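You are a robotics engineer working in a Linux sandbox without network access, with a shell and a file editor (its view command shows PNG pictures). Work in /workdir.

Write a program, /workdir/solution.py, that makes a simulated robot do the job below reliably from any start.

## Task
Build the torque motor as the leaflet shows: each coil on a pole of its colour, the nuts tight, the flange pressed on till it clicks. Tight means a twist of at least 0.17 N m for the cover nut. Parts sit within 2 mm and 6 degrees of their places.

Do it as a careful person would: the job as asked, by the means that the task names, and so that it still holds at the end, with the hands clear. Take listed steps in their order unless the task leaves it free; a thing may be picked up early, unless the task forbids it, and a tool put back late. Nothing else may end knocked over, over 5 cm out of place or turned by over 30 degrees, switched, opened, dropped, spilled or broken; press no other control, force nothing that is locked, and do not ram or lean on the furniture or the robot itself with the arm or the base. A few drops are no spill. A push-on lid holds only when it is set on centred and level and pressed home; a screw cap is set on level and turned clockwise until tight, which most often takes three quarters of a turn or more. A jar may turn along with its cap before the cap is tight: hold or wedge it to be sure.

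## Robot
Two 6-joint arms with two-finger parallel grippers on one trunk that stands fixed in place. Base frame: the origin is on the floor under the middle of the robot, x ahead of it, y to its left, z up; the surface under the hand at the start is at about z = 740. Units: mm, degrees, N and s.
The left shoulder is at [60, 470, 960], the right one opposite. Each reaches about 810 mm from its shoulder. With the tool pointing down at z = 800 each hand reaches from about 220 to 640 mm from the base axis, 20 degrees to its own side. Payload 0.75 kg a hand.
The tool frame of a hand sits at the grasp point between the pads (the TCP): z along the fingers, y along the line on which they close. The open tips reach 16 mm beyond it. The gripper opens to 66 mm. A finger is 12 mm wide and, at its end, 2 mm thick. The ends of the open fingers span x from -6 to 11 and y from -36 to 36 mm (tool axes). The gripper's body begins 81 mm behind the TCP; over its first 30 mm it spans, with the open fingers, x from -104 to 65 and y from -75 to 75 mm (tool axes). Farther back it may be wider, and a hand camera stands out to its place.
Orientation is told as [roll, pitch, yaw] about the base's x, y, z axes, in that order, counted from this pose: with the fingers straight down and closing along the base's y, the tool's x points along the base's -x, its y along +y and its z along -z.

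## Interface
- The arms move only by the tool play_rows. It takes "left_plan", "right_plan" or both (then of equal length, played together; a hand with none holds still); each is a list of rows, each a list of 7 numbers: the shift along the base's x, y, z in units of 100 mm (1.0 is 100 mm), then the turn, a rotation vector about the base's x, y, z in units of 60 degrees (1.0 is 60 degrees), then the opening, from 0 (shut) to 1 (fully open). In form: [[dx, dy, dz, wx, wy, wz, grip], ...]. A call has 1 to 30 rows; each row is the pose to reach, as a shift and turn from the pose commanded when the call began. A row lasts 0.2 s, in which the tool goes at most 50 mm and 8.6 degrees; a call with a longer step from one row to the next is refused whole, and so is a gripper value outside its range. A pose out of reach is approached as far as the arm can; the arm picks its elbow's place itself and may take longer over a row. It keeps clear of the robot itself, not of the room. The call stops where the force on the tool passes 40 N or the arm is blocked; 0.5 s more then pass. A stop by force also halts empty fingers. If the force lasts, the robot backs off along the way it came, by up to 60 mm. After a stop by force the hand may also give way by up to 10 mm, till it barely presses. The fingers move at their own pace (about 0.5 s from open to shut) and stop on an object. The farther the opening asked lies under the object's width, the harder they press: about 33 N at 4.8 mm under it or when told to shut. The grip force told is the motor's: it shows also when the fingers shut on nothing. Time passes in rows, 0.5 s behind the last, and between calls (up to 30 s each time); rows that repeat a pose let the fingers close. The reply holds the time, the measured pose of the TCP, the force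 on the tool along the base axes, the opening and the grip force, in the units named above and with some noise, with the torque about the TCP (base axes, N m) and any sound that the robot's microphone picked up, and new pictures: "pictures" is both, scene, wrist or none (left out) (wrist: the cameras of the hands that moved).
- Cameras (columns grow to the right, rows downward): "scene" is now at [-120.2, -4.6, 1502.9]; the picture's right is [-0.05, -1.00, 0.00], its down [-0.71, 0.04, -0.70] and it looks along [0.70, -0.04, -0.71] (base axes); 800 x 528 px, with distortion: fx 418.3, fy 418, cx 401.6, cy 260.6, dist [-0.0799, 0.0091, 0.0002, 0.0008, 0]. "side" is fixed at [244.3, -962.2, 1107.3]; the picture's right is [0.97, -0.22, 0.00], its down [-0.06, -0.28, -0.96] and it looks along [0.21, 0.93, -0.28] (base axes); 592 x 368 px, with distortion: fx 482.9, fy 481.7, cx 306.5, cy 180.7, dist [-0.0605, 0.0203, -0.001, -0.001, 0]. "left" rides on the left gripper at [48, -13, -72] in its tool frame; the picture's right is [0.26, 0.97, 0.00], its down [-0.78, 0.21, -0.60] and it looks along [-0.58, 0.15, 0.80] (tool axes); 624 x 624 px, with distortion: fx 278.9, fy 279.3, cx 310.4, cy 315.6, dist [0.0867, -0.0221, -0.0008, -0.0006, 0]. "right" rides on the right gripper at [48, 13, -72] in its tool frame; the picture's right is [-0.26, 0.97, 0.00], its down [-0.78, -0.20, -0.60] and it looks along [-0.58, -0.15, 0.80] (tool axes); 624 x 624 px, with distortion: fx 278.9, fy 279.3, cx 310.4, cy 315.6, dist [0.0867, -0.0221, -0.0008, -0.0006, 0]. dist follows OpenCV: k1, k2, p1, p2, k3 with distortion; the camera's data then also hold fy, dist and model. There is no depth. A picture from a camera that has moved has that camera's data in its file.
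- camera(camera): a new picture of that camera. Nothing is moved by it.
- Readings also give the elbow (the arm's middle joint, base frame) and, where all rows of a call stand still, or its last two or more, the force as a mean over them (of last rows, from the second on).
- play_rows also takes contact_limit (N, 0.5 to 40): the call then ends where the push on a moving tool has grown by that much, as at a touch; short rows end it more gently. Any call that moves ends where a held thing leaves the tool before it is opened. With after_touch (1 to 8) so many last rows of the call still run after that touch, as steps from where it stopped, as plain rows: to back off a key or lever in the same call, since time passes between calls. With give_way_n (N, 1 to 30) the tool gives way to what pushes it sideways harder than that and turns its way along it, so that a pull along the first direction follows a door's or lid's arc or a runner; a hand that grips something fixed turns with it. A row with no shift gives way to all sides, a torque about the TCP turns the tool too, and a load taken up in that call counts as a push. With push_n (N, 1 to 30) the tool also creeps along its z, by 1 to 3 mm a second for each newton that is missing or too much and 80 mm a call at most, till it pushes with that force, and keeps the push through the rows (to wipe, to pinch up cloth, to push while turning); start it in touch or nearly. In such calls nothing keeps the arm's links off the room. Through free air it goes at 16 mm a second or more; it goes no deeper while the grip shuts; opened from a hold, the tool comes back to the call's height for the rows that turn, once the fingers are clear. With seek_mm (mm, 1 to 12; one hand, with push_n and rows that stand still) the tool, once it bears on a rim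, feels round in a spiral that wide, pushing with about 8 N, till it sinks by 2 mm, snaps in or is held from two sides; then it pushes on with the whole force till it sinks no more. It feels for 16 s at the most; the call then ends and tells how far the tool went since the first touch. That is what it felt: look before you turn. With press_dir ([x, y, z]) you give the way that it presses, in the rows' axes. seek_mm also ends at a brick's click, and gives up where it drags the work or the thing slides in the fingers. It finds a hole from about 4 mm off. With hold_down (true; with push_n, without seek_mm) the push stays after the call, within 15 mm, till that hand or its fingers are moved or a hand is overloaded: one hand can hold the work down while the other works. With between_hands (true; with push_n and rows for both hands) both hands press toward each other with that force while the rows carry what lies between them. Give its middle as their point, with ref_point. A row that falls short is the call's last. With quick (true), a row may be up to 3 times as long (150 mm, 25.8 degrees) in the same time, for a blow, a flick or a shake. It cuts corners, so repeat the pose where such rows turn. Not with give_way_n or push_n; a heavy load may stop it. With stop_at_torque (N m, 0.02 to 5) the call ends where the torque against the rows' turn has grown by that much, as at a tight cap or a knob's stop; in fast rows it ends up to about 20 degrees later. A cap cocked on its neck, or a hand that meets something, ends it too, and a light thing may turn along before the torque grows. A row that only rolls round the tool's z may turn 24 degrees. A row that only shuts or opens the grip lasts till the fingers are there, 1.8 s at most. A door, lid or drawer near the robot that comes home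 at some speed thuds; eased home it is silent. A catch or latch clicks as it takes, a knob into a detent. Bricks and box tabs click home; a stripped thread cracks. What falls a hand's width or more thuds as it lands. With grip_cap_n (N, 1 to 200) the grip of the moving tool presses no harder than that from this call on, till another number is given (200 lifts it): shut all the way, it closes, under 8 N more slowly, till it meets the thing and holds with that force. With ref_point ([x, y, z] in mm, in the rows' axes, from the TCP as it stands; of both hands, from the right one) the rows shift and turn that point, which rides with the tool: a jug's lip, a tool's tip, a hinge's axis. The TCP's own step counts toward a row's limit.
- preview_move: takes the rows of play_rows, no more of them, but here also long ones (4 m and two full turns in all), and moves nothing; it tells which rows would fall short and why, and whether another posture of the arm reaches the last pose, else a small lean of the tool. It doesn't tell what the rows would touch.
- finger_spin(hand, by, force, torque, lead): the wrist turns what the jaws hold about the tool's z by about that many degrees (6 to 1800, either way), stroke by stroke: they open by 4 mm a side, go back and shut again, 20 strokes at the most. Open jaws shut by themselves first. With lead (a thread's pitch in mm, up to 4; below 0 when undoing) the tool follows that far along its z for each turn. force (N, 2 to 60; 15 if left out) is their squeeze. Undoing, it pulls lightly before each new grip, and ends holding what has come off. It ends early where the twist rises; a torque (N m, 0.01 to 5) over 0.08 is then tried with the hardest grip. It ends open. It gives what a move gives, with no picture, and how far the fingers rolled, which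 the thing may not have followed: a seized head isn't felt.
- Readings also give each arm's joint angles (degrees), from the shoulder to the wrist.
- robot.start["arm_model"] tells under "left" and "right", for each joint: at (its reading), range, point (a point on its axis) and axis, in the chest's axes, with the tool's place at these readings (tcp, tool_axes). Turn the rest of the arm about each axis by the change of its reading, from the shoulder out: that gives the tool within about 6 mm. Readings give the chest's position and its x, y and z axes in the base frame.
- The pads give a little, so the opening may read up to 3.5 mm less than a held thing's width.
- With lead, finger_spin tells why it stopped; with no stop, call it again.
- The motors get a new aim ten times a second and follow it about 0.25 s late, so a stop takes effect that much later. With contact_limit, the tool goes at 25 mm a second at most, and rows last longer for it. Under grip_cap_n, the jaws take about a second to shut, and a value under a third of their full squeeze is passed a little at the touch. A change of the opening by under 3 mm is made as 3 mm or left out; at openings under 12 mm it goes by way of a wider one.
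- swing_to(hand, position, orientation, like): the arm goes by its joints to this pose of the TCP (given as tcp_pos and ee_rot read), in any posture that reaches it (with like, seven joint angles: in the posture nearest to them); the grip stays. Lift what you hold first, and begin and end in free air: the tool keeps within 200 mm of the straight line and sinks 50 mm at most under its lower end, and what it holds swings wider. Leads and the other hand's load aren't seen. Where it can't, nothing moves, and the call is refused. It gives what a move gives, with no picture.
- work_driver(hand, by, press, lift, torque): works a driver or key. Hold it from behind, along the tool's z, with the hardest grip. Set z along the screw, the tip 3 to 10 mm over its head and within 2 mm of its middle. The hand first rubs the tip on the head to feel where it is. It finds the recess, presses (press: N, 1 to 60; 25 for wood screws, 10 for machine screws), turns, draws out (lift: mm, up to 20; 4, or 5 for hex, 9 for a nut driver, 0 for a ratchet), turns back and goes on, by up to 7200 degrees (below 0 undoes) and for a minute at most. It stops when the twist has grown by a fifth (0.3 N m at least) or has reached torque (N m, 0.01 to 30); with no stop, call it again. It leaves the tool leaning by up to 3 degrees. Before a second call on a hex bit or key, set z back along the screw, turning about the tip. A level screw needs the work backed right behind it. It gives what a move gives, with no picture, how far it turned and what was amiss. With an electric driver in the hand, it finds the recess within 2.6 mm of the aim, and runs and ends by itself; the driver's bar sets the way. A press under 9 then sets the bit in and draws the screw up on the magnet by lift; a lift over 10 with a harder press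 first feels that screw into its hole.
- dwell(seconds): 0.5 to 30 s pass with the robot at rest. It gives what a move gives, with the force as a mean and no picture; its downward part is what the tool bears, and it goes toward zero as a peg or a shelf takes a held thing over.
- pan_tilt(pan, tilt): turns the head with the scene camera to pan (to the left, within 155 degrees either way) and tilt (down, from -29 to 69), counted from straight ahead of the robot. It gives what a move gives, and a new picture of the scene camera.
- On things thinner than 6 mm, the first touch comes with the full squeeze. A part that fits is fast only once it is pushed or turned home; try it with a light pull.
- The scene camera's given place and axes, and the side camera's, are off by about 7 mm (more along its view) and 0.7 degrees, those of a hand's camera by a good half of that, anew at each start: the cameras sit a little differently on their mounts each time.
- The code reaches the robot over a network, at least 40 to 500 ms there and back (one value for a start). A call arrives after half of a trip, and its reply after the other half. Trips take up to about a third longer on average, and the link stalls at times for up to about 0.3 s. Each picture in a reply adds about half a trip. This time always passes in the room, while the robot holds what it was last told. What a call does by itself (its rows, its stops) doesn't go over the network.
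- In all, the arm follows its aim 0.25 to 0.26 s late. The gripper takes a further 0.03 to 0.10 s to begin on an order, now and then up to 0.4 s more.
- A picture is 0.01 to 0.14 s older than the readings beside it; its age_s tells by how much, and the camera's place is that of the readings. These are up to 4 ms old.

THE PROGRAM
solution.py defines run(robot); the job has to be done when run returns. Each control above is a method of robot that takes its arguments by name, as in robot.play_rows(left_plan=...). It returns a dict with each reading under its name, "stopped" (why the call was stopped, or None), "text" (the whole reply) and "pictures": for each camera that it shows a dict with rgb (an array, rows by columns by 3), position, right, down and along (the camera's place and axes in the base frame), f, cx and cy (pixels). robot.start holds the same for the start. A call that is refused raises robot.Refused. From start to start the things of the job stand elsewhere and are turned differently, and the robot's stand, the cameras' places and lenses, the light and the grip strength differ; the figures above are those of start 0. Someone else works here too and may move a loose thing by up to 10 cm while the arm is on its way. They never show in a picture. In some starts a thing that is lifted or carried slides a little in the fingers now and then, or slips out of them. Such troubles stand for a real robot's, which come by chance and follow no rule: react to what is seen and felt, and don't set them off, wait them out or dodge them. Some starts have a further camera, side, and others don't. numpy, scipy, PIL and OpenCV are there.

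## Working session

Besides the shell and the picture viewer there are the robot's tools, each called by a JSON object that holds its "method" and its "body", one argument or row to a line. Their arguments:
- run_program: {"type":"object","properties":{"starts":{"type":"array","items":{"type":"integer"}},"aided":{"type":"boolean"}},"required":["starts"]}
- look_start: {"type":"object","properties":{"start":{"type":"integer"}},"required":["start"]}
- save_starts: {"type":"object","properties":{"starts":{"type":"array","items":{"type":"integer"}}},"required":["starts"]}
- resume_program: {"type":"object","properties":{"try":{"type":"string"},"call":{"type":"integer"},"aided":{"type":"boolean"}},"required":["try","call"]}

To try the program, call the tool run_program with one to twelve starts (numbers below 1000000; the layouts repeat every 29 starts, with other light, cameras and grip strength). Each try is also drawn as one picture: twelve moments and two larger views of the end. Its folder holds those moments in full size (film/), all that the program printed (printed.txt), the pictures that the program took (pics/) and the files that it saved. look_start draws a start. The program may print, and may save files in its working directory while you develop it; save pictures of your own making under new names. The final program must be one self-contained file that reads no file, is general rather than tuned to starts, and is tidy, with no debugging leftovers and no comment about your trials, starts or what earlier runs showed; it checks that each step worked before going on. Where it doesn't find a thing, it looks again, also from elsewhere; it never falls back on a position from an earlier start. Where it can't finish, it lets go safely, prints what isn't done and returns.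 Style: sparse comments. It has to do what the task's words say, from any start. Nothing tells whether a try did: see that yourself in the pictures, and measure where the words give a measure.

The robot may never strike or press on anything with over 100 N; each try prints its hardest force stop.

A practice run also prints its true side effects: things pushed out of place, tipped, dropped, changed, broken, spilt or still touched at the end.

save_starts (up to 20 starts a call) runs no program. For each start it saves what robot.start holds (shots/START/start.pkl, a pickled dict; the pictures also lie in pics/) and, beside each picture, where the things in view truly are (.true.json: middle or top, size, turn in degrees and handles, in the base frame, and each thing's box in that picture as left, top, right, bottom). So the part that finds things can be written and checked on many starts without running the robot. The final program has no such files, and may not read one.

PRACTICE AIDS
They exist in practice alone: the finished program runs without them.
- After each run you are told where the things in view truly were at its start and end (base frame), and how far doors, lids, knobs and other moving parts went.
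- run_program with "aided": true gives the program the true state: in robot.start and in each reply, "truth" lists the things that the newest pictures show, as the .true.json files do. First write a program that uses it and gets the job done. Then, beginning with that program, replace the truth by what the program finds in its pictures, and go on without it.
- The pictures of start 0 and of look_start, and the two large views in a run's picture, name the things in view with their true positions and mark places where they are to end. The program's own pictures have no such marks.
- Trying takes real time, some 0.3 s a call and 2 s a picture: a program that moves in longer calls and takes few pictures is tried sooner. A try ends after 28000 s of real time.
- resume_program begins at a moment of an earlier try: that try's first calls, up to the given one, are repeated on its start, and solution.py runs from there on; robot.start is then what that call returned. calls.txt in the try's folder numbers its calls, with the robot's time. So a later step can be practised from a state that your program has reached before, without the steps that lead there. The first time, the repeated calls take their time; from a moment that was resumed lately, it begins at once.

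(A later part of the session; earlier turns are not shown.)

```bash
cd /workdir && cat dev/src/50_plan.py
```

```text
# ---------------------------------------------------------------- which hand does what, and how it leans

LEANS = rad([0, 8, 16, 22, 28, 34, 40, 45, 50, 54])
TIPPING_LEANS = rad([-40, -30, -20, -9, 0, 10, 19, 29, 39, 50])
HEADINGS = rad(np.arange(0, 360, 10))
HAND_OVER = 12.0


@dataclass
class Move:
    """One hand takes a part with the attitude `take` and brings it with the attitude `give` to a seat or a spot."""
    cost: float
    hand: Hand
    part: Part
    take: np.ndarray
    give: np.ndarray
    seat: np.ndarray = None
    spot: np.ndarray = None


class Planner:
    """Finds the easiest way to bring a part of one kind to one of its seats."""

    def __init__(self, work, kind, to_come=()):
        self.work, self.kind, self.motor = work, kind, work.motor
        self.solids, self.known = self.motor.solids() + list(to_come), {}

    def costs(self, hand, lean, t, shift=0.0, but=None):
        """Per heading, the effort of gripping the part with its foot at t."""
        kind, key = self.kind, (hand.side, lean, *t, shift, but)
            on_motor = t[2] > TABLE
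            solids = self.solids + [s for p in self.work.loose if p is not but for s in p.kind.solids(p.t, 2)]
            opening = min(kind.width + (5 if on_motor else 12), FULL_OPEN)
            rise = TABLE + kind.gates[0] + 8 - t[2] if on_motor else kind.height + 25 - kind.grip
            back = np.inf if on_motor else max(t[0] + kind.radius + 15, self.motor.t[0] + 95 - 0.15 * abs(t - self.motor.t)[1])
            costs = hand.efforts(t + kind.grip * UP, opening, solids, lean, HEADINGS + shift, rise, kind.weight, back)
            for other, place, R in self.work.failed:
                if other is hand and norm(place - t) < 10:
                    costs += [6 * (norm(rotvec(attitude(heading, lean) @ R.T)) < rad(17)) for heading in HEADINGS + shift]
            self.known[key] = costs

    def pair(self, hand, lean, part, t, yaw=None):
        """The cheapest move of a part to t, turned to `yaw` (in thirds of a turn) if that is given; or None."""
        shift = 0.0 if yaw is None else yaw - part.yaw
        takes = self.costs(hand, lean, part.t, but=part)
        if not np.isfinite(takes).any():
            return None
        gives = self.costs(hand, lean, t, shift, but=part if t[2] == TABLE else None)
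        total = takes[:, None] + gives
        if yaw is not None:
            k = np.arange(len(HEADINGS))
            total = np.where((k[:, None] - k) % 12 == 0, total, np.inf)
        while np.isfinite(total).any():
            i, j = np.unravel_index(total.argmin(), total.shape)
            take, give = attitude(HEADINGS[i], lean), attitude(HEADINGS[j] + shift, lean)
            if not hand.reaches(part.t + self.kind.grip * UP, take):
                total[i] = takes[i] = np.inf
            elif not hand.reaches(t + self.kind.grip * UP, give):
                total[:, j] = gives[j] = np.inf
            else:
                return Move(total[i, j] + (hand is not self.work.busy), hand, part, take, give)
        return None

    def ease(self, part):
        """The least effort with which a part can be taken."""
        return min(self.costs(hand, lean, part.t, but=part).min() for hand in self.work.hands for lean in LEANS)

    def release(self, seat):
        return self.motor.at(seat + (self.kind.seat + self.kind.slide) * UP)

    def grips(self):
        """The ways to hold a part on a free seat as (effort, hand, lean, seat), easiest first."""
        grips = [(self.costs(hand, lean, self.release(seat)).min(), hand, lean, seat)
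                 for hand, lean, seat in itertools.product(self.work.hands, LEANS, self.motor.free_seats(self.kind))]
        grips = sorted((grip for grip in grips if np.isfinite(grip[0])), key=lambda grip: grip[0])
        if not grips:
            raise Trouble(f'no hand reaches the seat of the {self.kind.name}')
        hardest = max((grip[3] for grip in grips), key=lambda seat: min(g[0] for g in grips if g[3] is seat))
        return [grip for grip in grips if grip[3] is hardest or self.kind is not NUT]

    def direct(self, part, grips):
        moves = []
        for _, hand, lean, seat in grips:
            move = self.pair(hand, lean, part, self.release(seat), self.motor.yaw if self.kind is COVER else None)
            if move:
                move.seat = seat
                moves.append(move)
        return min(moves, key=lambda move: move.cost, default=None)

    def spots(self, part, hands):
        """Free places on the table, the roomiest and handiest first."""
        edge = self.work.table_edge
        others = [s for p in self.work.loose if p is not part for s in p.kind.solids(p.t)] + self.motor.solids()[:1]
        options = []
        for x, y in grid(*[np.arange(a, b, 12) for a, b in zip(edge.min(0), edge.max(0))]):
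            t = on_table((x, y))
            room = clearance(t[None], others) - self.kind.radius
            if room > 14 and cv2.pointPolygonTest(edge, (x, y), True) > 0.7 * self.kind.radius:
                far = [norm((t - hand.shoulder)[:2]) for hand in hands]
                options.append((300 / min(room, 45) + sum(max(0, d - 520) / 12 + max(0, 330 - d) / 6 for d in far), t))
        spots = []
        for _, t in sorted(options, key=lambda o: o[0]):
            spots += [t] if all(norm(t - spot) > 30 for spot in spots) else []
        return spots

    def relay(self, part, grips):
        """The cheapest move of a part to a spot from where it can be brought to its seat."""
        takers, moves = grips[:5], []
        for hand in self.work.hands:
            leans = [lean for lean in LEANS if np.isfinite(self.costs(hand, lean, part.t, but=part)).any()][:3]
            for t in self.spots(part, (hand, takers[0][1]))[:10] if leans else ():
                move = min(filter(None, (self.pair(hand, lean, part, t) for lean in leans)), key=lambda m: m.cost, default=None)
                after = move and self.direct(Part(part.kind, t, part.yaw + heading_of(move.give) - heading_of(move.take)), takers)
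                if after:
                    move.spot, move.cost = t, 0.4 * move.cost + after.cost + HAND_OVER
                    moves.append(move)
        return min(moves, key=lambda move: move.cost, default=None)

    def tippings(self, part, hand, spots, rests):
        """The moves, cheapest first, that take a fallen part across its axis and set it on a spot with one of the tilts `rests`."""
        options, grip, quarter = [], self.kind.grip * UP, len(HEADINGS) // 4
        across = [(0, 1), (2 * quarter, -1)] if part.tilt % 180 else itertools.product(range(0, len(HEADINGS), 3), (1, -1))
        for (i, way), lean, rest in itertools.product(across, TIPPING_LEANS, rests):
            then, take = lean + way * rad(part.tilt - rest), attitude(part.yaw + HEADINGS[i], lean)
            if TIPPING_LEANS[0] - 0.02 < then < TIPPING_LEANS[-1] + 0.02:
                first = self.costs(hand, lean, part.t, part.yaw, but=part)[i]
                if np.isfinite(first) and hand.reaches(part.t + grip, take):
                    options += [(first + cost + rest / 2, take, heading, then, t) for t in spots
                                for heading, cost in zip(HEADINGS, self.costs(hand, then, t, but=part)) if np.isfinite(cost)]
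        for cost, take, heading, lean, t in sorted(options, key=lambda o: o[0]):
            if hand.reaches(t + grip, attitude(heading, lean)):
                yield Move(cost, hand, part, take, attitude(heading, lean), spot=t)

    def stand_up(self, part):
        """The move that tips a fallen part toward upright, or else lays it where that can be done."""
        rests = [rest for rest in (0, *self.kind.falls) if rest < part.tilt]
        spots = {hand: self.spots(part, [hand])[:4] for hand in self.work.hands}
        moves = [next(self.tippings(part, hand, spots[hand], rests), None) for hand in spots]
        for hand in spots if not any(moves) else ():
            for move in itertools.islice(self.tippings(part, hand, spots[hand], [part.tilt]), 0, 600, 10):
                laid = Part(part.kind, move.spot, part.yaw + heading_of(move.give) - heading_of(move.take), part.tilt)
                if next(self.tippings(laid, hand, [move.spot], rests), None):
                    moves.append(move)
                    break
        if not any(moves):
            raise Trouble(f'no way was found to stand the {self.kind.name} up')
        return min(filter(None, moves), key=lambda move: move.cost)

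    def best(self, parts, relay):
        """`relay` tells whether the part is set down on the way: 'never', 'always' or 'if easier'."""
        if any(part.tilt for part in parts):
            return self.stand_up(max(parts, key=lambda part: part.tilt))
        grips = self.grips()
        moves = [] if relay == 'always' else list(filter(None, (self.direct(part, grips) for part in parts)))
        if not moves or relay != 'never' and min(move.cost for move in moves) > 2 * grips[0][0] + HAND_OVER + 3:
            moves += filter(None, (self.relay(part, grips) for part in parts))
        if not moves:
            raise Trouble(f'no way was found to bring the {self.kind.name} to its seat')
        return min(moves, key=lambda move: move.cost)


def widest_stroke(hands, point, solids):
    """The hand, lean and run of headings that turn a nut at `point` farthest with the least effort."""
    options = []
    for hand, lean in itertools.product(hands, LEANS):
        headings = hand.outward(point) + rad(np.arange(120, -121, -4))
        costs = hand.efforts(point, NUT.width + 10, solids, lean, headings, 8)
        most = max(lean_effort(lean) + 14, costs.min() + 6)
        fine = [cost < most and hand.reaches(point, attitude(h, lean)) for cost, h in zip(costs, headings)]
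        runs = [list(run) for good, run in itertools.groupby(range(len(fine)), fine.__getitem__) if good]
        run = max(runs, key=len, default=[])
        if len(run) > 4:
            options.append((400 / len(run) + costs[run].mean(), hand, lean, headings[run]))
    if not options:
        raise Trouble('no hand can turn a nut')
    return min(options, key=lambda o: o[0])[1:]
```

```bash
cd /workdir && sed -n 1,290p dev/src/60_work.py
```

```text
# ---------------------------------------------------------------- finding things

FLOOR = TABLE + 135


class Bench:
    """The two hands and what they know of the motor and the loose parts."""

    def __init__(self, robot):
        self.link = Link(robot)
        self.hands = self.link.arms = [Hand(self.link, side) for side in ('left', 'right')]
        self.calibration = Calibration(self.hands)
        self.motor = Motor(self.calibration)
        self.loose, self.table_edge = [], None
        self.busy = None
        self.trying, self.failed = [], []

    def lookout(self, hand, y=470):
        hand.travel(np.array([330, y * np.sign(hand.shoulder[1]), TABLE + 230]), attitude(0, rad(12)), FLOOR, opening=FULL_OPEN)

    def use(self, hand):
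        if self.busy not in (None, hand):
            self.lookout(self.busy)
        self.busy = hand

    def nearest_hand(self, place):
        return min(self.hands, key=lambda hand: norm(hand.shoulder - place))

    def view(self, hand, target, distance, swing=0.0, least=0.0):
        """A picture of a place from about `distance`, or None if this hand can't get there."""
        for lean in LEANS[LEANS >= least]:
            R = attitude(hand.outward(target) + swing, lean)
            P = target - R @ [-20, 0, distance]
            P = P + R[:, 2] * max(0, TABLE + 122 - P[2]) / R[2, 2]
            if 230 < hand.stretch(P, R) < 585 and hand.inverse(P, R) is not None:
                self.use(hand)
                hand.travel(P, R, FLOOR, opening=FULL_OPEN)
                return hand.look()
        return None

    def at_hand(self, part):
        """Whether a part is within reach and off the motor."""
        return norm((part.t - self.nearest_hand(part.t).shoulder)[:2]) < 780 and norm(part.t - self.motor.t) > 75 + part.kind.radius

    def vacant(self, part):
        return self.at_hand(part) and not any(overlap(part, other) for other in self.loose)

    def observe(self, picture, middle, reach):
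        for part in scan(picture, middle, reach):
            known = any(other.kind is part.kind and norm(other.t - part.t) < 14 for other in self.loose)
            if self.at_hand(part) and not known:
                self.loose = [other for other in self.loose if not overlap(part, other)] + [part]

    def spot_motor(self):
        for pan, tilt in ((0, 45), (-20, 50), (20, 50)):
            picture = Picture(self.link.call('pan_tilt', pan=pan, tilt=tilt)['pictures']['scene'])
            fit = self.motor.find(picture, [520, 0], 380, cell=2.5)
            if fit:
                return fit.t
        raise Trouble('the stator was not found')

    def study_motor(self, hand, near):
        """Looks at the stator from several sides, which also calibrates the arm."""
        seen = 0
        for distance, swing, least in ((170, 0, 0), (130, 0.9, 0), (130, -0.9, 0), (130, 0, 0.45), (200, 0.4, 0.2)):
            picture = self.view(hand, on_table(near) + 30 * UP, distance, swing, least)
            fit = picture and self.motor.find(picture, near, 110)
            if fit:
                self.motor.note(picture, fit, 15 if seen else 45)
                self.motor.read_colours(picture, fit)
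                near, seen = self.motor.t, seen + 1
                hand.table_tints += list(picture.tints(near + circle(100, 0, 48)))
        if seen < 2:
            raise Trouble(f'the {hand.side} hand did not see the stator')

    def prepare(self):
        for hand in self.hands:
            self.lookout(hand)
            hand.look()
            hand.measure_mount(self.link.reading['pictures'][hand.side])
        near = self.spot_motor()
        hands = sorted(self.hands, key=lambda hand: norm(hand.shoulder - near))
        for hand in hands:
            self.study_motor(hand, near)
            near = self.motor.t
        if any(len(self.motor.free_seats(kind)) != 2 for kind in COILS):
            raise Trouble('the colours of the poles were not made out')
        for hand, y in itertools.product(hands[::-1], (60, 260, 470)):
            self.use(hand)
            self.lookout(hand, y)
            self.observe(hand.look(), hand.P + [140, 0, 0], 300)
        things = [part.t + circle(part.kind.radius, 0) for part in self.loose] + [self.motor.t + circle(82, 0)]
        self.table_edge = cv2.convexHull(np.vstack(things)[:, :2].astype(np.float32))[:, 0]

    def of_kind(self, kind):
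        return [part for part in self.loose if part.kind is kind]

    def look_for(self, kind, places):
        """Looks at these places in turn until one more part of this kind turns up."""
        had = len(self.of_kind(kind))
        for place, swing in places:
            picture = self.view(self.nearest_hand(place), on_table(place), 220, swing)
            if picture:
                self.observe(picture, place, 250)
            if picture and len(self.of_kind(kind)) <= had:
                fit = fallen(picture, kind, [t for t in blots(picture, place, 250) if self.vacant(Part(kind, t))], 0.6)
                self.loose += [Part.posed(kind, fit.R, fit.t)] if fit else []
            if len(self.of_kind(kind)) > had:
                return

    def hunt(self, kind):
        places = [on_table(xy) for y in (200, 0, 400, -200, -400, 580) for xy in ((570, y), (380, y))]
        self.look_for(kind, [(place, swing) for swing in (0.0, 0.8) for place in places])
        if not self.of_kind(kind):
            raise Trouble(f'no {kind.name} was found')

    def forget(self, part):
        self.loose = [other for other in self.loose if other is not part]

    def confirm(self, hand, part):
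        """Whether a look from above shows the part at its place; one that is gone is looked for nearby."""
        kind = part.kind
        for distance, swing in ((130, 0.0), (130, 0.7), (130, -0.7), (170, 0.3)):
            picture = self.view(hand, part.t, distance, swing)
            if picture is None:
                continue
            fit, lying = locate(picture, Part(kind, part.t, part.yaw), 16), fallen(picture, kind, [part.t], 0.45)
            if lying and lying.merit > fit.merit + 0.03:
                fit = lying
            elif not (looks_like(picture, kind, fit, 0.5) and stands_free(picture, kind, fit) and abs(fit.rise) < 6):
                self.forget(part)
                self.look_for(kind, [(part.t, 0.0), (part.t, 0.8)])
                return False
            clear = part.follow(picture, fit)
            self.observe(picture, part.t, 150)
            if clear:
                return True
        raise Trouble(f'the {kind.name} was not made out')

    def measure(self, picture, kind, foot):
        """The fit of a part that should sit on the motor with its foot at `foot`; its `off` tells how far it is from there."""
        motor = self.motor.sight(picture, [(*foot[:2], r + 1, foot[2] + z0, foot[2] + z1) for r, z0, z1 in kind.opaque])
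        masks = [(x - foot[0], y - foot[1], r, z0 - foot[2], z1 - foot[2]) for x, y, r, z0, z1 in self.motor.shape(but=foot).masks]
        shape = Shape(kind.shape.solids, kind.shape.circles, kind.shape.spacing, kind.shape.masks + masks)
        t, shifts = motor.t + motor.R @ foot, grid([0], [0], np.arange(-7, 26, 0.5))
        t = t + shifts[search(picture, shape, motor.R, t, shifts).argmax()]
        fit = Fit(picture, shape, motor.R, t, [0.5, 0.5, 2, 1.5, 1.5, 0.01], reaches=(3, 2, 2))
        fit.off, fit.tilt, fit.motor = (fit.t - motor.t) @ motor.R - foot, slant(motor.R.T @ fit.R[:, 2]), motor
        return fit


# ---------------------------------------------------------------- sliding a part on

class Insertion:
    """Slides the held part down onto its seat, as one picture shows the two, feeling for the hole where it stalls."""

    def __init__(self, move, motor):
        hand = self.hand = move.hand
        self.kind, self.axes, self.origin = hand.kind, motor.R, motor.t + motor.R @ move.seat
        self.R, self.aside, self.bottom = move.give, np.zeros(3), hand.kind.seat + hand.kind.slide
        self.give = max(1.0, hand.softness() / 2)
        if self.kind is COVER:
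            self.R = turn(UP * wrap(bearing_of(motor.R[:, 0]) - bearing_of((hand.R @ hand.held[0])[:, 0]), rad(120))) @ hand.R

    def place(self):
        return (self.hand.foot() - self.origin) @ self.axes

    def height(self):
        return self.place()[2]

    def pose(self, height):
        return self.hand.carrying(self.origin + self.axes @ (self.aside + UP * height), self.R)

    def press(self, depth, **move):
        self.hand.nudge(self.hand.held[1], depth, **move)

    def hover(self, gate, shift=CENTRE):
        """Lines the part up so that the shoulder alone takes it through the gate; the other joints then add no error."""
        hand = self.hand
        arc = hand.jacobian(hand.held[1])[:3, 1]
        P, R = self.pose(gate)
        hand.settle(P + shift + 2.5 * arc / arc[2], R, hand.held[1], spin=0.6 if self.kind is COVER else 3, along=arc)

    def feel(self, gate, depth):
        """Drags the part over the rim in a zigzag, outward only, as the arm would press harder on its way in."""
        out = polar(1, self.hand.outward(self.origin))
        self.hover(gate, -2.2 * out)
        self.press(self.height() - gate + 3 * self.give)
        for k, ahead in enumerate(np.linspace(-2.2, 2.6, 10)):
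            if self.height() < gate - 2.5:
                break
            P, R = self.pose(self.height())
            side = (-1) ** k * np.cross(UP, out)
            shift = self.origin + self.axes @ self.aside + ahead * out + 3.2 * side - self.hand.foot()
            spin = rotvec(R @ self.hand.R.T)[2] + rad(1.5) * (1, -1, 0)[k % 3] if self.kind is COVER else 0
            self.press(depth, shift=side * (shift @ side) + out * max(shift @ out, 0), spin=spin)

    def move_to(self, height, speed):
        with suppress(Overload):
            self.hand.go(*self.pose(height), speed=speed, learn=False)

    def enter(self, gate):
        if self.height() > gate + 10:
            self.move_to(gate + 4, 6)
        self.hover(gate)
        for depth in np.arange(4, 9 * self.give, 3):
            if self.height() > gate - 2.5:
                self.press(self.height() - gate + depth)
        for depth in (4, 7):
            if self.height() > gate - 2.5:
                self.feel(gate, depth * self.give)
        return self.height() < gate - 2.5

    def sink(self):
        """Lowers the part as far as it goes readily; one that binds comes free when it is let go."""
        stalls, out = 0, polar(1, self.hand.outward(self.origin))
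        while self.height() > self.bottom + 1.2 and stalls < (2 if self.kind.slide else 4):
            before = self.height()
            self.aside = self.place() * FLAT * (0.3 if self.kind is ROTOR else 0.7)
            if before > self.bottom + 3:
                self.move_to(max(before - 7, self.bottom + 0.5), 4)
            if before - self.height() < 1:
                stalls += 1
                self.press((2 + 2 * stalls) * self.give, shift=(stalls > 1) * (-1) ** stalls * (2.5 * np.cross(UP, out) + 0.5 * out))

    def run(self):
        """Whether the part went on. A short way could also be a part that gave way in the fingers, so that is looked at."""
        if not all(self.enter(gate) for gate in self.kind.gates if gate < self.height() + 5):
            return False
        self.sink()
        if self.kind.gates[0] - self.bottom < 8:
            self.hand.measure_held(self.hand.look())
        return norm(self.place()[:2]) < 5 and self.height() < max(self.bottom + 3, self.kind.gates[-1] - 5)


# ---------------------------------------------------------------- screwing a nut down

class Screwing:
    """Turns a nut about its stud by swinging the hand to and fro between the given headings."""
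    OPENING = NUT.width + 10
    TORQUE = 0.22

    def __init__(self, hand, lean, headings, foot):
        self.hand, self.lean, self.middle, self.half = hand, lean, headings.mean(), np.ptp(headings) / 2
        self.point = foot + NUT.grip * UP

    def pose(self, swing):
        return gripping(self.point, attitude(self.middle + swing, self.lean))

    def swing(self):
        return wrap(heading_of(self.hand.R) - self.middle)

    def swing_to(self, swing, **options):
        steps = np.linspace(self.swing(), swing, 2 + int(abs(swing - self.swing()) / rad(7.5)))[1:]
        with suppress(Overload):
            self.hand.follow(self.hand.line([self.pose(step) for step in steps], 25), learn=False, **options)

    def centre(self):
        fit = refine(self.hand.look(), NUT.shape, EYE, self.point - NUT.grip * UP, grid(*[span(4, 1)] * 3))
        if fit.support < 0.5:
            raise Trouble('the nut is not between the fingers')
        self.point = fit.t + NUT.grip * UP

    def stroke(self, reach, look, **options):
        """Grips and turns; returns the turns made and whether the nut resisted with the full torque."""
        hand = self.hand
        self.swing_to(reach, opening=self.OPENING)
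        if look:
            self.centre()
        hand.settle(*self.pose(reach), GRIP_POINT, side=1.5, height=2, tilt=2, spin=6, tries=4)
        start = self.swing()
        try:
            self.swing_to(-reach, opening=0, **options)
            resisted = -hand.torque @ hand.R[:, 2] > 0.1 + 0.15 * np.cos(self.lean)
        except Stopped as stop:
            resisted = 'torque' in str(stop)
        return (start - self.swing()) / (2 * np.pi), resisted

    def run(self, foot):
        """Follows the nut's height in `foot`. The last strokes are short, since a slipping grip walks off the nut."""
        P, R = self.pose(0)
        self.hand.go(P + 15 * UP, R, opening=self.OPENING)
        self.hand.go(P, R, speed=8)
        tight, rolled = 0, 0.0
        for count in range(160):
            if foot[2] > NUT_TIGHT + 0.3 + self.half / np.pi:
                turns, _ = self.stroke(self.half, count % 3 == 0)
            else:
```

```bash
cd /workdir && sed -n 290,560p dev/src/60_work.py; cat dev/debug.py
```

```text
            else:
                turns, resisted = self.stroke(min(self.half, rad(22)), count % 3 == 0, stop_at_torque=self.TORQUE)
                tight += resisted
            drop = min(turns * NUT_PITCH, foot[2] - NUT_TIGHT)
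            foot[2] -= drop
            self.point = self.point - drop * UP
            rolled += turns
            if tight == 3 or rolled > 8:
                break
        return tight == 3


# ---------------------------------------------------------------- the work

ORDER = [coil for coil in COILS for _ in range(2)] + [BEARING, ROTOR, COVER, NUT, NUT, NUT, FLANGE]
ATTEMPTS = 6


class Work(Bench):
    done = 0

    def approach(self, move):
        """Brings the hand over the part and measures it; returns the picture and the fit, or None if it is gone."""
        hand, part, kind = move.hand, move.part, move.part.kind
        self.use(hand)
        self.trying = [(hand, part.t, move.take)]
        hand.travel(*gripping(part.t + UP * (kind.height + 25), move.take), FLOOR, opening=FULL_OPEN)
        picture = hand.look()
        fit = locate(picture, part, 10)
        if fit.support < 0.45 or abs(fit.rise) > 7:
            self.failed += self.trying
            return None
        part.follow(picture, fit)
        return picture, fit

    def pick(self, move, picture, fit):
        hand, part, kind = move.hand, move.part, move.part.kind
        R, foot = part.pose()
        grip = max(foot[2] + kind.grip * R[2, 2] - TABLE - 2, 8) if part.tilt else kind.grip
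        above, there = (gripping(part.t + UP * (fit.rise + z), move.take) for z in (kind.height + 12, grip))
        hand.go(*above, opening=min(kind.width + 12, FULL_OPEN))
        hand.settle(*above, GRIP_POINT, side=1.5, height=4, tilt=1.5, tries=6)
        hand.go(*there, speed=8)
        if hand.settle(*there, GRIP_POINT, side=1.0, height=1.2, tilt=1.0, tries=8) > 3:
            raise Trouble(f'the fingers did not get around the {kind.name}')
        hand.play([], 0)
        if abs(hand.opening - kind.width + 1) > 3.5:
            raise Trouble(f'the fingers missed the {kind.name}')
        t = (fit.t - hand.P) @ hand.R
        t[1] = -kind.grip * R[:, 2] @ hand.R[:, 1] if part.tilt else 0
        hand.kind, hand.held, hand.load, hand.origin = kind, (hand.R.T @ R, t), kind.weight, (part.t, move.take)
        self.forget(part)
        hand.lift(25)
        if not part.tilt:
            self.calibration.add(picture, fit, False)
            self.calibration.solve()

    def put_down(self, hand, spot, R):
        hand.travel(*hand.carrying(spot + 18 * UP, R), FLOOR)
        with suppress(Trouble):
            hand.measure_held(hand.look())
        if not hand.holds():
            raise Trouble(f'the {hand.kind.name} is lost')
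        hand.go(*hand.carrying(spot + 6 * UP, R), speed=8)
        hand.go(*hand.carrying(spot, R), speed=6, learn=False)
        hand.nudge(hand.held[1], 5)
        self.loose.append(Part.posed(hand.kind, hand.R @ hand.held[0], hand.foot()))
        hand.let_go()
        hand.lift(35)

    def take(self, parts, relay):
        """Picks the handiest of these parts up if it is still there, and sets it down if that is the plan; returns the move made."""
        move = Planner(self, parts[0].kind).best(parts, relay)
        if not self.confirm(move.hand, move.part):
            return None
        move = Planner(self, move.part.kind).best([move.part], relay)
        seen = self.approach(move)
        if seen is None:
            return None
        self.pick(move, *seen)
        if move.spot is not None:
            self.put_down(move.hand, move.spot, move.give)
        return move

    def fetch(self, kind):
        """Ends with a part of this kind in the hand that can bring it to its seat."""
        relay = 'if easier'
        for _ in range(12):
            if not self.of_kind(kind):
                self.hunt(kind)
            move = self.take(self.of_kind(kind), relay)
            if move and move.spot is None:
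                return move
            relay = 'never' if move and not move.part.tilt else relay
        raise Trouble(f'the {kind.name} could not be taken')

    def clear_the_way(self):
        """Moves the parts that the cover and the nuts would put out of reach."""
        to_come = COVER.solids(self.motor.at(COVER.seat * UP))
        to_come += [solid for stud in STUDS for solid in NUT.solids(self.motor.at(stud + NUT_TIGHT * UP))]
        for _ in range(6):
            for part in self.of_kind(NUT) + self.of_kind(FLANGE):
                if Planner(self, part.kind, to_come).ease(part) > Planner(self, part.kind).ease(part) + 8:
                    self.take([part], 'always')
                    break
            else:
                return

    def insert(self, move):
        hand, kind = move.hand, move.part.kind

        def sight():
            picture = hand.look()
            hand.measure_held(picture)
            return Insertion(move, self.motor.sight(picture))

        top = max(solid[4] for solid in self.motor.solids()) - TABLE
        self.trying = [(hand, self.motor.at(move.seat + UP * (kind.seat + kind.slide)), move.give)]
        hand.travel(*hand.carrying(self.motor.at(move.seat + UP * (top + 16)), move.give), FLOOR)
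        hand.go(*sight().pose(kind.gates[0] + 8), speed=12)
        for _ in range(4):
            insertion = sight()
            if insertion.run():
                return
            insertion.move_to(kind.gates[0] + 9, 8)
        raise Trouble(f'the {kind.name} did not go on')

    def press_down(self, move, fit, pushes):
        """Presses on a part with both fingertips, harder and harder, until it clicks."""
        hand, kind, R, clicks = move.hand, move.part.kind, move.give, self.link.clicks
        tip = np.array([3 if slant(-R[:, 2]) < 4 else 7.5, 0, 16.5])
        top = fit.t + kind.top[1] * UP
        self.use(hand)
        hand.travel(top + 25 * UP - R @ tip, R, FLOOR)
        hand.go(top + 8 * UP - R @ tip, R, opening=2 * kind.top[0])
        hand.settle(top + 4 * UP - R @ tip, R, tip, side=1, height=2, tries=6)
        q = hand.line([(top - R @ tip, R)], 25)[-1]
        with suppress(Overload):
            for push in pushes:
                if self.link.clicks == clicks:
                    hand.play([hand.order(q, SHOULDER, push)] * 2)
        hand.lift(30)
        hand.play([], FULL_OPEN)

    def inspect(self, hand, kind, foot):
        """The fit of a part on or over its seat, seen from where the hand is or else from above."""
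        place = self.motor.at(foot + kind.grip * UP)
        for swing in (None, 0.0, 0.6)[int(norm(hand.P - place) > 80):]:
            picture = hand.look() if swing is None else self.view(hand, place, 90, swing)
            fit = picture and self.measure(picture, kind, foot)
            if fit and looks_like(picture, kind, fit, 0.5):
                self.motor.note(picture, fit.motor, 2.5)
                return fit
        raise Trouble(f'the {kind.name} is not on its seat')

    def fit(self, kind):
        """Brings a part of this kind to a free seat; returns the move that did it."""
        move = self.fetch(kind)
        hand, foot = move.hand, move.seat + kind.seat * UP
        try:
            self.insert(move)
        except Trouble:
            dropped_on_seat = not hand.holds() and norm((hand.foot() - self.motor.at(foot))[:2]) < 6
            if not dropped_on_seat:
                raise
        hand.let_go()
        hand.lift(30)
        for push in (6, 12, 18, None):
            fit = self.inspect(hand, kind, foot)
            if fit.off[2] < (3 if kind in (NUT, FLANGE) else 1.7) and fit.tilt < 5:
                self.motor.fitted.append((kind, foot + fit.off * FLAT * (kind is ROTOR)))
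                return move
            if push:
                self.press_down(move, fit, (push / 2, push))
        raise Trouble(f'the {kind.name} does not go down')

    def tighten(self, foot):
        hand, lean, headings = widest_stroke(self.hands, self.motor.at(foot * FLAT + UP * (NUT_TIGHT + NUT.grip)),
                                             self.motor.solids(but=foot))
        self.use(hand)
        hand.travel(*gripping(self.motor.at(foot + UP * 40), attitude(headings.mean(), lean)), FLOOR, opening=FULL_OPEN)
        tight = Screwing(hand, lean, headings, self.measure(hand.look(), NUT, foot).t).run(foot)
        hand.play([], Screwing.OPENING)
        hand.lift(30)
        if not tight or self.inspect(hand, NUT, foot).off[2] > 1.7:
            raise Trouble('a nut did not get tight')

    def press_flange(self, move, foot, clicks):
        if self.link.clicks == clicks:
            self.press_down(move, self.inspect(move.hand, FLANGE, foot), (4, 10, 14, 17, 20, 23, 26, 30))
        self.inspect(move.hand, FLANGE, foot)
        if self.link.clicks == clicks:
            raise Trouble('the flange did not click')

    def free_hand(self):
        """Puts back what the busy hand holds and lifts it clear."""
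        hand = self.busy
        if hand.holds():
            with suppress(Trouble):
                hand.lift(30)
                self.put_down(hand, *hand.origin)
        hand.let_go()
        hand.lift(40)

    def recover(self):
        """Frees the hand, looks for what has got lost and measures the motor anew."""
        if self.busy:
            place = self.busy.P
            self.free_hand()
            if self.table_edge is not None:
                for kind in dict.fromkeys(ORDER):
                    if self.motor.has(kind) + len(self.of_kind(kind)) < ORDER.count(kind):
                        self.look_for(kind, [(place, 0.0), (place, 0.8)])
                self.calibration.places.append(self.calibration.places[-1].copy())
                self.study_motor(self.nearest_hand(self.motor.t), self.motor.t)

    def insist(self, step, *arguments):
        for attempt in range(ATTEMPTS):
            try:
                if attempt:
                    self.recover()
                return step(*arguments)
            except Trouble:
                self.failed += self.trying
                self.trying = []
                if attempt == ATTEMPTS - 1:
                    raise

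    def add(self, kind):
        if kind is COVER:
            self.insist(self.clear_the_way)
        clicks = self.link.clicks
        move = self.insist(self.fit, kind)
        foot = self.motor.fitted[-1][1]
        if kind is NUT:
            self.insist(self.tighten, foot)
        if kind is FLANGE:
            self.insist(self.press_flange, move, foot, clicks)

    def build(self):
        try:
            if self.table_edge is None:
                self.insist(self.prepare)
            for kind in ORDER[self.done:]:
                self.add(kind)
                self.done += 1
        except Trouble as trouble:
            print(f'Gave up because {trouble}. Not done:', ', '.join(kind.name for kind in ORDER[self.done:]))
            if self.busy:
                with suppress(Trouble):
                    self.free_hand()
        with suppress(Trouble):
            self.use(None)


def run(robot):
    Work(robot).build()


# ======== development only
import pickle, time, traceback, os, sys
np.set_printoptions(precision=2,suppress=True,linewidth=200)
LOG=[]; NOTES=[]; OUT=open('out.txt','w'); LINK=[None]; BASE=[0]
def trace(*a):
    l=LINK[0]; print(f"[{BASE[0]+len(LOG)} {l.reading['time_s']:.0f}s]",*a,file=OUT,flush=True)
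_call=Link.call
def _logged(self,name,**kw):
    LINK[0]=self; real=self.robot; box=[]
    class Spy:
        Refused=real.Refused
        def __getattr__(s,n): return lambda **k: box.append(getattr(real,n)(**k)) or box[-1]
    self.robot=Spy()
    try: return _call(self,name,**kw)
    finally:
        self.robot=real
        if box: _keep(self,name,kw,box[0])
def _keep(self,name,kw,r):
    keep={k:v for k,v in r.items() if k!='text'}
    keep['pictures']={c:dict(p,rgb=cv2.imencode('.jpg',p['rgb'],[cv2.IMWRITE_JPEG_QUALITY,97,cv2.IMWRITE_JPEG_SAMPLING_FACTOR,cv2.IMWRITE_JPEG_SAMPLING_FACTOR_444])[1]) for c,p in r.get('pictures',{}).items()}
    LOG.append((name,kw,keep,[(a.q.copy(),a.offsets.copy(),a.sag.copy()) for a in self.arms]))
    if r.get('stopped'): trace('STOPPED',r['stopped'][:130])
    extra={k:v for k,v in r.items() if k not in KEYS and k not in('truth','taken','stops so far') and 'mean force' not in k and 'joints allow' not in k and not k.startswith('stopped')}
    if extra: trace('REPLY',extra)
    return r
KEYS={'stopped','text','time_s','pictures','chest position','chest axes','head pan, tilt','arm_model'}|{s+'_'+k for s in('left','right') for k in('tcp_pos','ee_rot','force','ft_torque','opening','grip_force','joint angles','elbow')}
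Link.call=_logged
_fit=Fit.__init__
def _fitted(self,picture,shape,R,t,*a,**k):
    _fit(self,picture,shape,R,t,*a,**k); self.picture=picture; self.shape=shape
Fit.__init__=_fitted
def show(fit,tag):
    p=fit.picture; P=placed(p,fit.shape,fit.R,fit.t)[0]; u=p.project(P); u=u[sample(p.free,u)>.99]
    NOTES.append((BASE[0]+len(LOG),tag,getattr(p,'index',None),u.astype(np.float32),fit.R,fit.t,p.R,p.t,fit.support))
def truth(name,near):
    tr=[t for t in LINK[0].reading.get('truth') or [] if t['name']==name]
    if not tr: return ''
    t=min(tr,key=lambda t:norm(np.array(t['centre'][:2])-near[:2])); return t['centre'],t['yaw'],t['tilt']
def peek(hand):
    if 'truth' not in LINK[0].reading: return ''
    LINK[0].call('camera',camera=hand.side); return truth('cover nut',hand.P)
def wrapfit(owner,name,tag,what):
    f=getattr(owner,name)
    def g(*a,**k):
        r=f(*a,**k); fit=r[1] if isinstance(r,tuple) else r
        if fit is None: trace('  '+tag,'NONE'); return r
        nm=what(a); show(fit,tag+' '+nm); trace(f'  {tag} {nm} t',fit.t,'tilt',deg(rotvec(righting(fit.R[:,2]).T))[:2],f'yaw {deg(bearing_of(fit.R[:,0])):.1f} sup {fit.support:.2f}/{fit.count}',truth(nm,fit.t))
        return r
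    setattr(owner,name,g)
wrapfit(Motor,'find','find',lambda a:'motor stator'); wrapfit(Motor,'sight','sight',lambda a:'motor stator'); wrapfit(Work,'approach','locate',lambda a:a[1].part.kind.name); wrapfit(Hand,'measure_held','held',lambda a:a[0].kind.name)
_measure=Bench.measure
def _measured(self,p,kind,foot):
    f=_measure(self,p,kind,foot); show(f,'measure '+kind.name); trace('measured',kind.name,round(foot[2],1),f.off,f'tilt {f.tilt:.1f} sup {f.support:.2f}/{f.count}'); return f
Bench.measure=_measured
def wrapins(name):
    f=getattr(Insertion,name)
    def g(self,*a,**k):
        r=f(self,*a,**k); trace('   ',name,*[round(x,1) for x in a[:1]],self.place(),r if r is not None else ''); return r
    setattr(Insertion,name,g)
for _n in('hover','press','feel','enter','sink','run'): wrapins(_n)
_stroke=Screwing.stroke
def _stroked(self,*a,**k):
    r=_stroke(self,*a,**k); h=self.hand; self.total=getattr(self,'total',0)+r[0]*360
    trace('rolled',round(self.total),(h.P+h.R@GRIP_POINT-self.point)@attitude(heading_of(h.R)),h.opening,round(h.torque[2],2),r[1],peek(h) if k else ''); return r
Screwing.stroke=_stroked
_confirm=Bench.confirm
def _confirmed(self,hand,part):
    t=part.t; r=_confirm(self,hand,part); trace('  confirm',part.kind.name,hand.side,r,t[:2],part.t[:2]-t[:2]); return r
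Bench.confirm=_confirmed
_fallen=fallen
def fallen(*a):
    r=_fallen(*a)
    if r: show(r,'fallen'); x=Part.posed(a[1],r.R,r.t); trace('  fallen',x.kind.name,x.t[:2],round(deg(x.yaw)),x.tilt,f'merit {r.merit:.2f}',truth(x.kind.name,x.t))
    return r
_yaw=cover_yaw
def cover_yaw(*a):
    r=_yaw(*a); trace('  cover yaw',r if r is None else round(deg(r),1)); return r
_ws=widest_stroke
def widest_stroke(*a):
    r=_ws(*a); trace('stroke',r[0].side,round(deg(r[1])),deg(r[2][[0,-1]])); return r
_look=Hand.look
def _looked(self,*a,**k):
    p=_look(self,*a,**k); p.index=(len(LOG)-1,self.side); return p
Hand.look=_looked
_settle=Arm.settle
def _settled(self,P,R,tip,**k):
    n=len(LOG); ok=_settle(self,P,R,tip,**k); trace(f'  settle {ok:.1f}',len(LOG)-n,self.P+self.R@tip-P-R@tip,deg(rotvec(self.R@R.T))); return ok
Arm.settle=_settled
_best=Planner.best
def _planned(self,*a,**k):
    t=time.process_time(); m=_best(self,*a,**k); trace(f'  plan {self.kind.name} {m.hand.side} lean {slant(-m.take[:,2]):.0f}{'' if not m.part.tilt else (round(deg(np.arcsin(-m.take[2,0]))),round(deg(np.arcsin(-m.give[2,0]))))} take {deg(heading_of(m.take)):.0f} give {deg(heading_of(m.give)):.0f} cost {m.cost:.1f}',m.part.t[:2],'seat' if m.spot is None else 'SPOT',m.seat if m.spot is None else m.spot,f'cpu {time.process_time()-t:.1f}'); return m
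Planner.best=_planned
_trouble=Trouble.__init__
def _troubled(self,*a):
    _trouble(self,*a)
    if not isinstance(self,Stopped) and LINK[0]: trace('TROUBLE',type(self).__name__,*a)
Trouble.__init__=_troubled
_observe=Bench.observe
def _observed(self,*a,**k):
    old=list(self.loose); _observe(self,*a,**k); new=[p for p in self.loose if p not in old]; gone=[p for p in old if p not in self.loose]
    if new or gone: trace('  map +',[(p.kind.name,*p.t[:2].round().astype(int).tolist()) for p in new],'-',[p.kind.name for p in gone])
Bench.observe=_observed
ALL=COILS+[BEARING,ROTOR,COVER,NUT,FLANGE]
class _Out(pickle.Pickler):
    def persistent_id(self,o):
        if isinstance(o,Kind): return ('kind',o.name)
        if o is LINK[0].robot: return ('robot',)
        if isinstance(o,type) and globals().get(o.__name__) is o and o.__name__ in('Work','Link','Hand','Motor','Calibration','Part'): return ('class',o.__name__)
def snapshot(w):
    pics=w.link.reading.pop('pictures'); _Out(open(f'snap_{BASE[0]+len(LOG)}.pkl','wb'),2).dump(w); w.link.reading['pictures']=pics
def restore(robot,run,call):
    class _In(pickle.Unpickler):
        def persistent_load(self,p): return robot if p[0]=='robot' else globals()[p[1]] if p[0]=='class' else next(k for k in ALL if k.name==p[1])
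    w=_In(open(f'/workdir/runs/{run}/snap_{call}.pkl','rb')).load(); w.link.reading.update(robot.start); LINK[0]=w.link; BASE[0]=call
    return w
_step=Work.add
def _stepped(self,kind,*a,**k):
    trace('=====',kind.name); snapshot(self); return _step(self,kind,*a,**k)
Work.add=_stepped
_run=run
def run(robot):
    t0=time.time(); LINK[0]=Link(robot)
    try: (globals().get('experiment') or _run)(robot)
    except Exception: traceback.print_exc(file=OUT); traceback.print_exc(limit=-2)
    finally:
        import resource
        trace('real time',round(time.time()-t0),'cpu',round(time.process_time()),'MB',resource.getrusage(resource.RUSAGE_SELF).ru_maxrss//1000); pickle.dump((robot.start,LOG,NOTES),open('log.pkl','wb'))
```

```bash
cd /workdir && cp -r dev/src dev/src_v6 && cat /tmp/sub.py; for f in dev/src/*.py; do awk -v f=$f 'length>120{print f":"NR": "length}' $f; done | wc -l;  for f in dev/src/*.py; do awk -v f=$f 'length>120{print f":"NR":"length": "$0}' $f; done
```

```text
def sub(f,a,b,n=1):
    p='/workdir/dev/src/'+f; s=open(p).read(); assert s.count(a)==n,(f,a,s.count(a)); open(p,'w').write(s.replace(a,b))
37
dev/src/10_arm.py:115:123:             raise (Overload if 'force' in reply['stopped'] or 'blocked' in reply['stopped'] else Stopped)(reply['stopped'])
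dev/src/10_arm.py:162:127:                 inside = (q > self.limits[:, 0] + rad([3, 3, 14, 3, 3, 3])) & (q < self.limits[:, 1] - rad([3, 0, 3, 3, 3, 3]))
dev/src/10_arm.py:199:122:         return deg(self.limits[1, 1] - self.zero[1] + self.offsets[1] + self.elevation(P, R) - self.elevation(*self.home))
dev/src/10_arm.py:243:123:             rows = [[*np.round(np.r_[(P - P0) / 100, deg(rotvec(R @ R0.T)) / 60], 7).tolist(), self.grip] for P, R in part]
dev/src/10_arm.py:320:121:         """Moves the tool point `tip` by `depth` with the shoulder alone, and by `shift` and `spin` without the elbow."""
dev/src/20_vision.py:41:124:         self.lab = cv2.GaussianBlur(cv2.cvtColor(np.asarray(data['rgb'], np.float32) / 255, cv2.COLOR_RGB2Lab), (0, 0), 0.7)
dev/src/20_vision.py:82:130:         return ['green', 'blue', 'red', 'orange', 'yellow', 'green'][np.digitize(deg(np.arctan2(b, a)), [-140, -30, 53, 80, 116])]
dev/src/25_parts.py:60:132: COIL_SHAPE = Shape(rings((14.5, 2, 22)), rings((15, 23.5), (8.12, 23.05), (15, 0.4), *[(14.6, z) for z in (3.15, 7.75, 16.25, 21)]),
dev/src/25_parts.py:63:122: COILS = [Kind(colour + ' coil', COIL_SHAPE, (23.5, (15, 8.15)), [(10.5, 23.5, shades), (13, 23.5, shades)], [(15, 0, 24)],
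dev/src/25_parts.py:64:130:               width=30, grip=15, gates=(41,), seat=16, top=(10, 24), slide=12, falls=(90,)) for colour, shades in COLOURS.items()]
dev/src/25_parts.py:66:130:                (9.5, (15.9, 13.25, 9.1, 6.45)), [(11.2, 10, ('red', 'orange')), (4, 5, ('green', 'dark', 'pale'))], [(16, 0, 10)],
dev/src/25_parts.py:76:148: NUT = Kind('cover nut', Shape(rings((12.1, 8.2, 18.2), (7.45, 0, 8.2)), rings((12.1, 18.2), (3.15, 18.3), (12.1, 8.2), (7.45, 0.2), (3.2, 0)), 1.2),
dev/src/25_parts.py:129:122:     return fit.support > 0.78 or np.sum(norm(tints - np.median(picture.hand.table_tints, 0), axis=1) < 5) > len(tints) / 4
dev/src/25_parts.py:145:127:     return fit.support > least and all(picture.colour(fit.t + circle(r, z) @ fit.R.T) in shades for r, z, shades in kind.tints)
dev/src/25_parts.py:155:126:                 found += [(fit.support, Part(kind, on_table(fit.t))) for kind in kinds if looks_like(picture, kind, fit, 0.6)]
dev/src/30_hand.py:9:126:     WEDGE = np.array([(7.7, 0, 16.8), (-2, 0, 16.8), (7.9, 2.4, 16.8), (-2, 2.4, 16.8), (-27.3, 7.2, -54.3), (19.5, 5.7, -39),
dev/src/30_hand.py:11:126:     KNUCKLE = np.array([(19.5, 5.7, -39), (19.8, 26.7, -40.5), (28.8, 5.7, -49), (26, 50, -47), (26, 90, -70), (-30, 90, -75),
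dev/src/30_hand.py:40:126:         body = [grid([30], span(75, 7.5), [-81]), grid([-30, 0], span(75, 25), [-81]), grid([-104, -70], span(22, 22), [-81])]
dev/src/30_hand.py:157:133:         self.held = self.R.T @ turn(tilt * max(0, 1 - doubt / (norm(tilt) + 1e-9))) @ R @ turn(UP * twist), (fit.t - self.P) @ self.R
dev/src/40_motor.py:107:128:             base = Fit(picture, Shape((), rings((81.8, 16), (81.8, 2)), 3, rings((81.8, 0, 16))), EYE, t, [6, 6, 6, 2, 2, 0.01],
dev/src/40_motor.py:132:131:         if not self.calibration.places or norm((fit.t - self.t)[:2]) + 60 * abs(wrap(bearing_of(fit.R[:, 0]) - self.yaw)) > leeway:
dev/src/50_plan.py:38:127:             back = np.inf if on_motor else max(t[0] + kind.radius + 15, self.motor.t[0] + 95 - 0.15 * abs(t - self.motor.t)[1])
dev/src/50_plan.py:42:122:                     costs += [6 * (norm(rotvec(attitude(heading, lean) @ R.T)) < rad(17)) for heading in HEADINGS + shift]
dev/src/50_plan.py:116:128:                 move = min(filter(None, (self.pair(hand, lean, part, t) for lean in leans)), key=lambda m: m.cost, default=None)
dev/src/50_plan.py:117:130:                 after = move and self.direct(Part(part.kind, t, part.yaw + heading_of(move.give) - heading_of(move.take)), takers)
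dev/src/50_plan.py:124:132:         """The moves, cheapest first, that take a fallen part across its axis and set it on a spot with one of the tilts `rests`."""
dev/src/50_plan.py:126:123:         across = [(0, 1), (2 * quarter, -1)] if part.tilt % 180 else itertools.product(range(0, len(HEADINGS), 3), (1, -1))
dev/src/50_plan.py:133:125:                                 for heading, cost in zip(HEADINGS, self.costs(hand, then, t, but=part)) if np.isfinite(cost)]
dev/src/60_work.py:21:128:         hand.travel(np.array([330, y * np.sign(hand.shoulder[1]), TABLE + 230]), attitude(0, rad(12)), FLOOR, opening=FULL_OPEN)
dev/src/60_work.py:45:132:         return norm((part.t - self.nearest_hand(part.t).shoulder)[:2]) < 780 and norm(part.t - self.motor.t) > 75 + part.kind.radius
dev/src/60_work.py:143:127:         """The fit of a part that should sit on the motor with its foot at `foot`; its `off` tells how far it is from there."""
dev/src/60_work.py:145:131:         masks = [(x - foot[0], y - foot[1], r, z0 - foot[2], z1 - foot[2]) for x, y, r, z0, z1 in self.motor.shape(but=foot).masks]
dev/src/60_work.py:165:126:             self.R = turn(UP * wrap(bearing_of(motor.R[:, 0]) - bearing_of((hand.R @ hand.held[0])[:, 0]), rad(120))) @ hand.R
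dev/src/60_work.py:180:121:         """Lines the part up so that the shoulder alone takes it through the gate; the other joints then add no error."""
dev/src/60_work.py:226:133:                 self.press((2 + 2 * stalls) * self.give, shift=(stalls > 1) * (-1) ** stalls * (2.5 * np.cross(UP, out) + 0.5 * out))
dev/src/60_work.py:229:124:         """Whether the part went on. A short way could also be a part that gave way in the fingers, so that is looked at."""
dev/src/60_work.py:361:133:         """Picks the handiest of these parts up if it is still there, and sets it down if that is the plan; returns the move made."""
```

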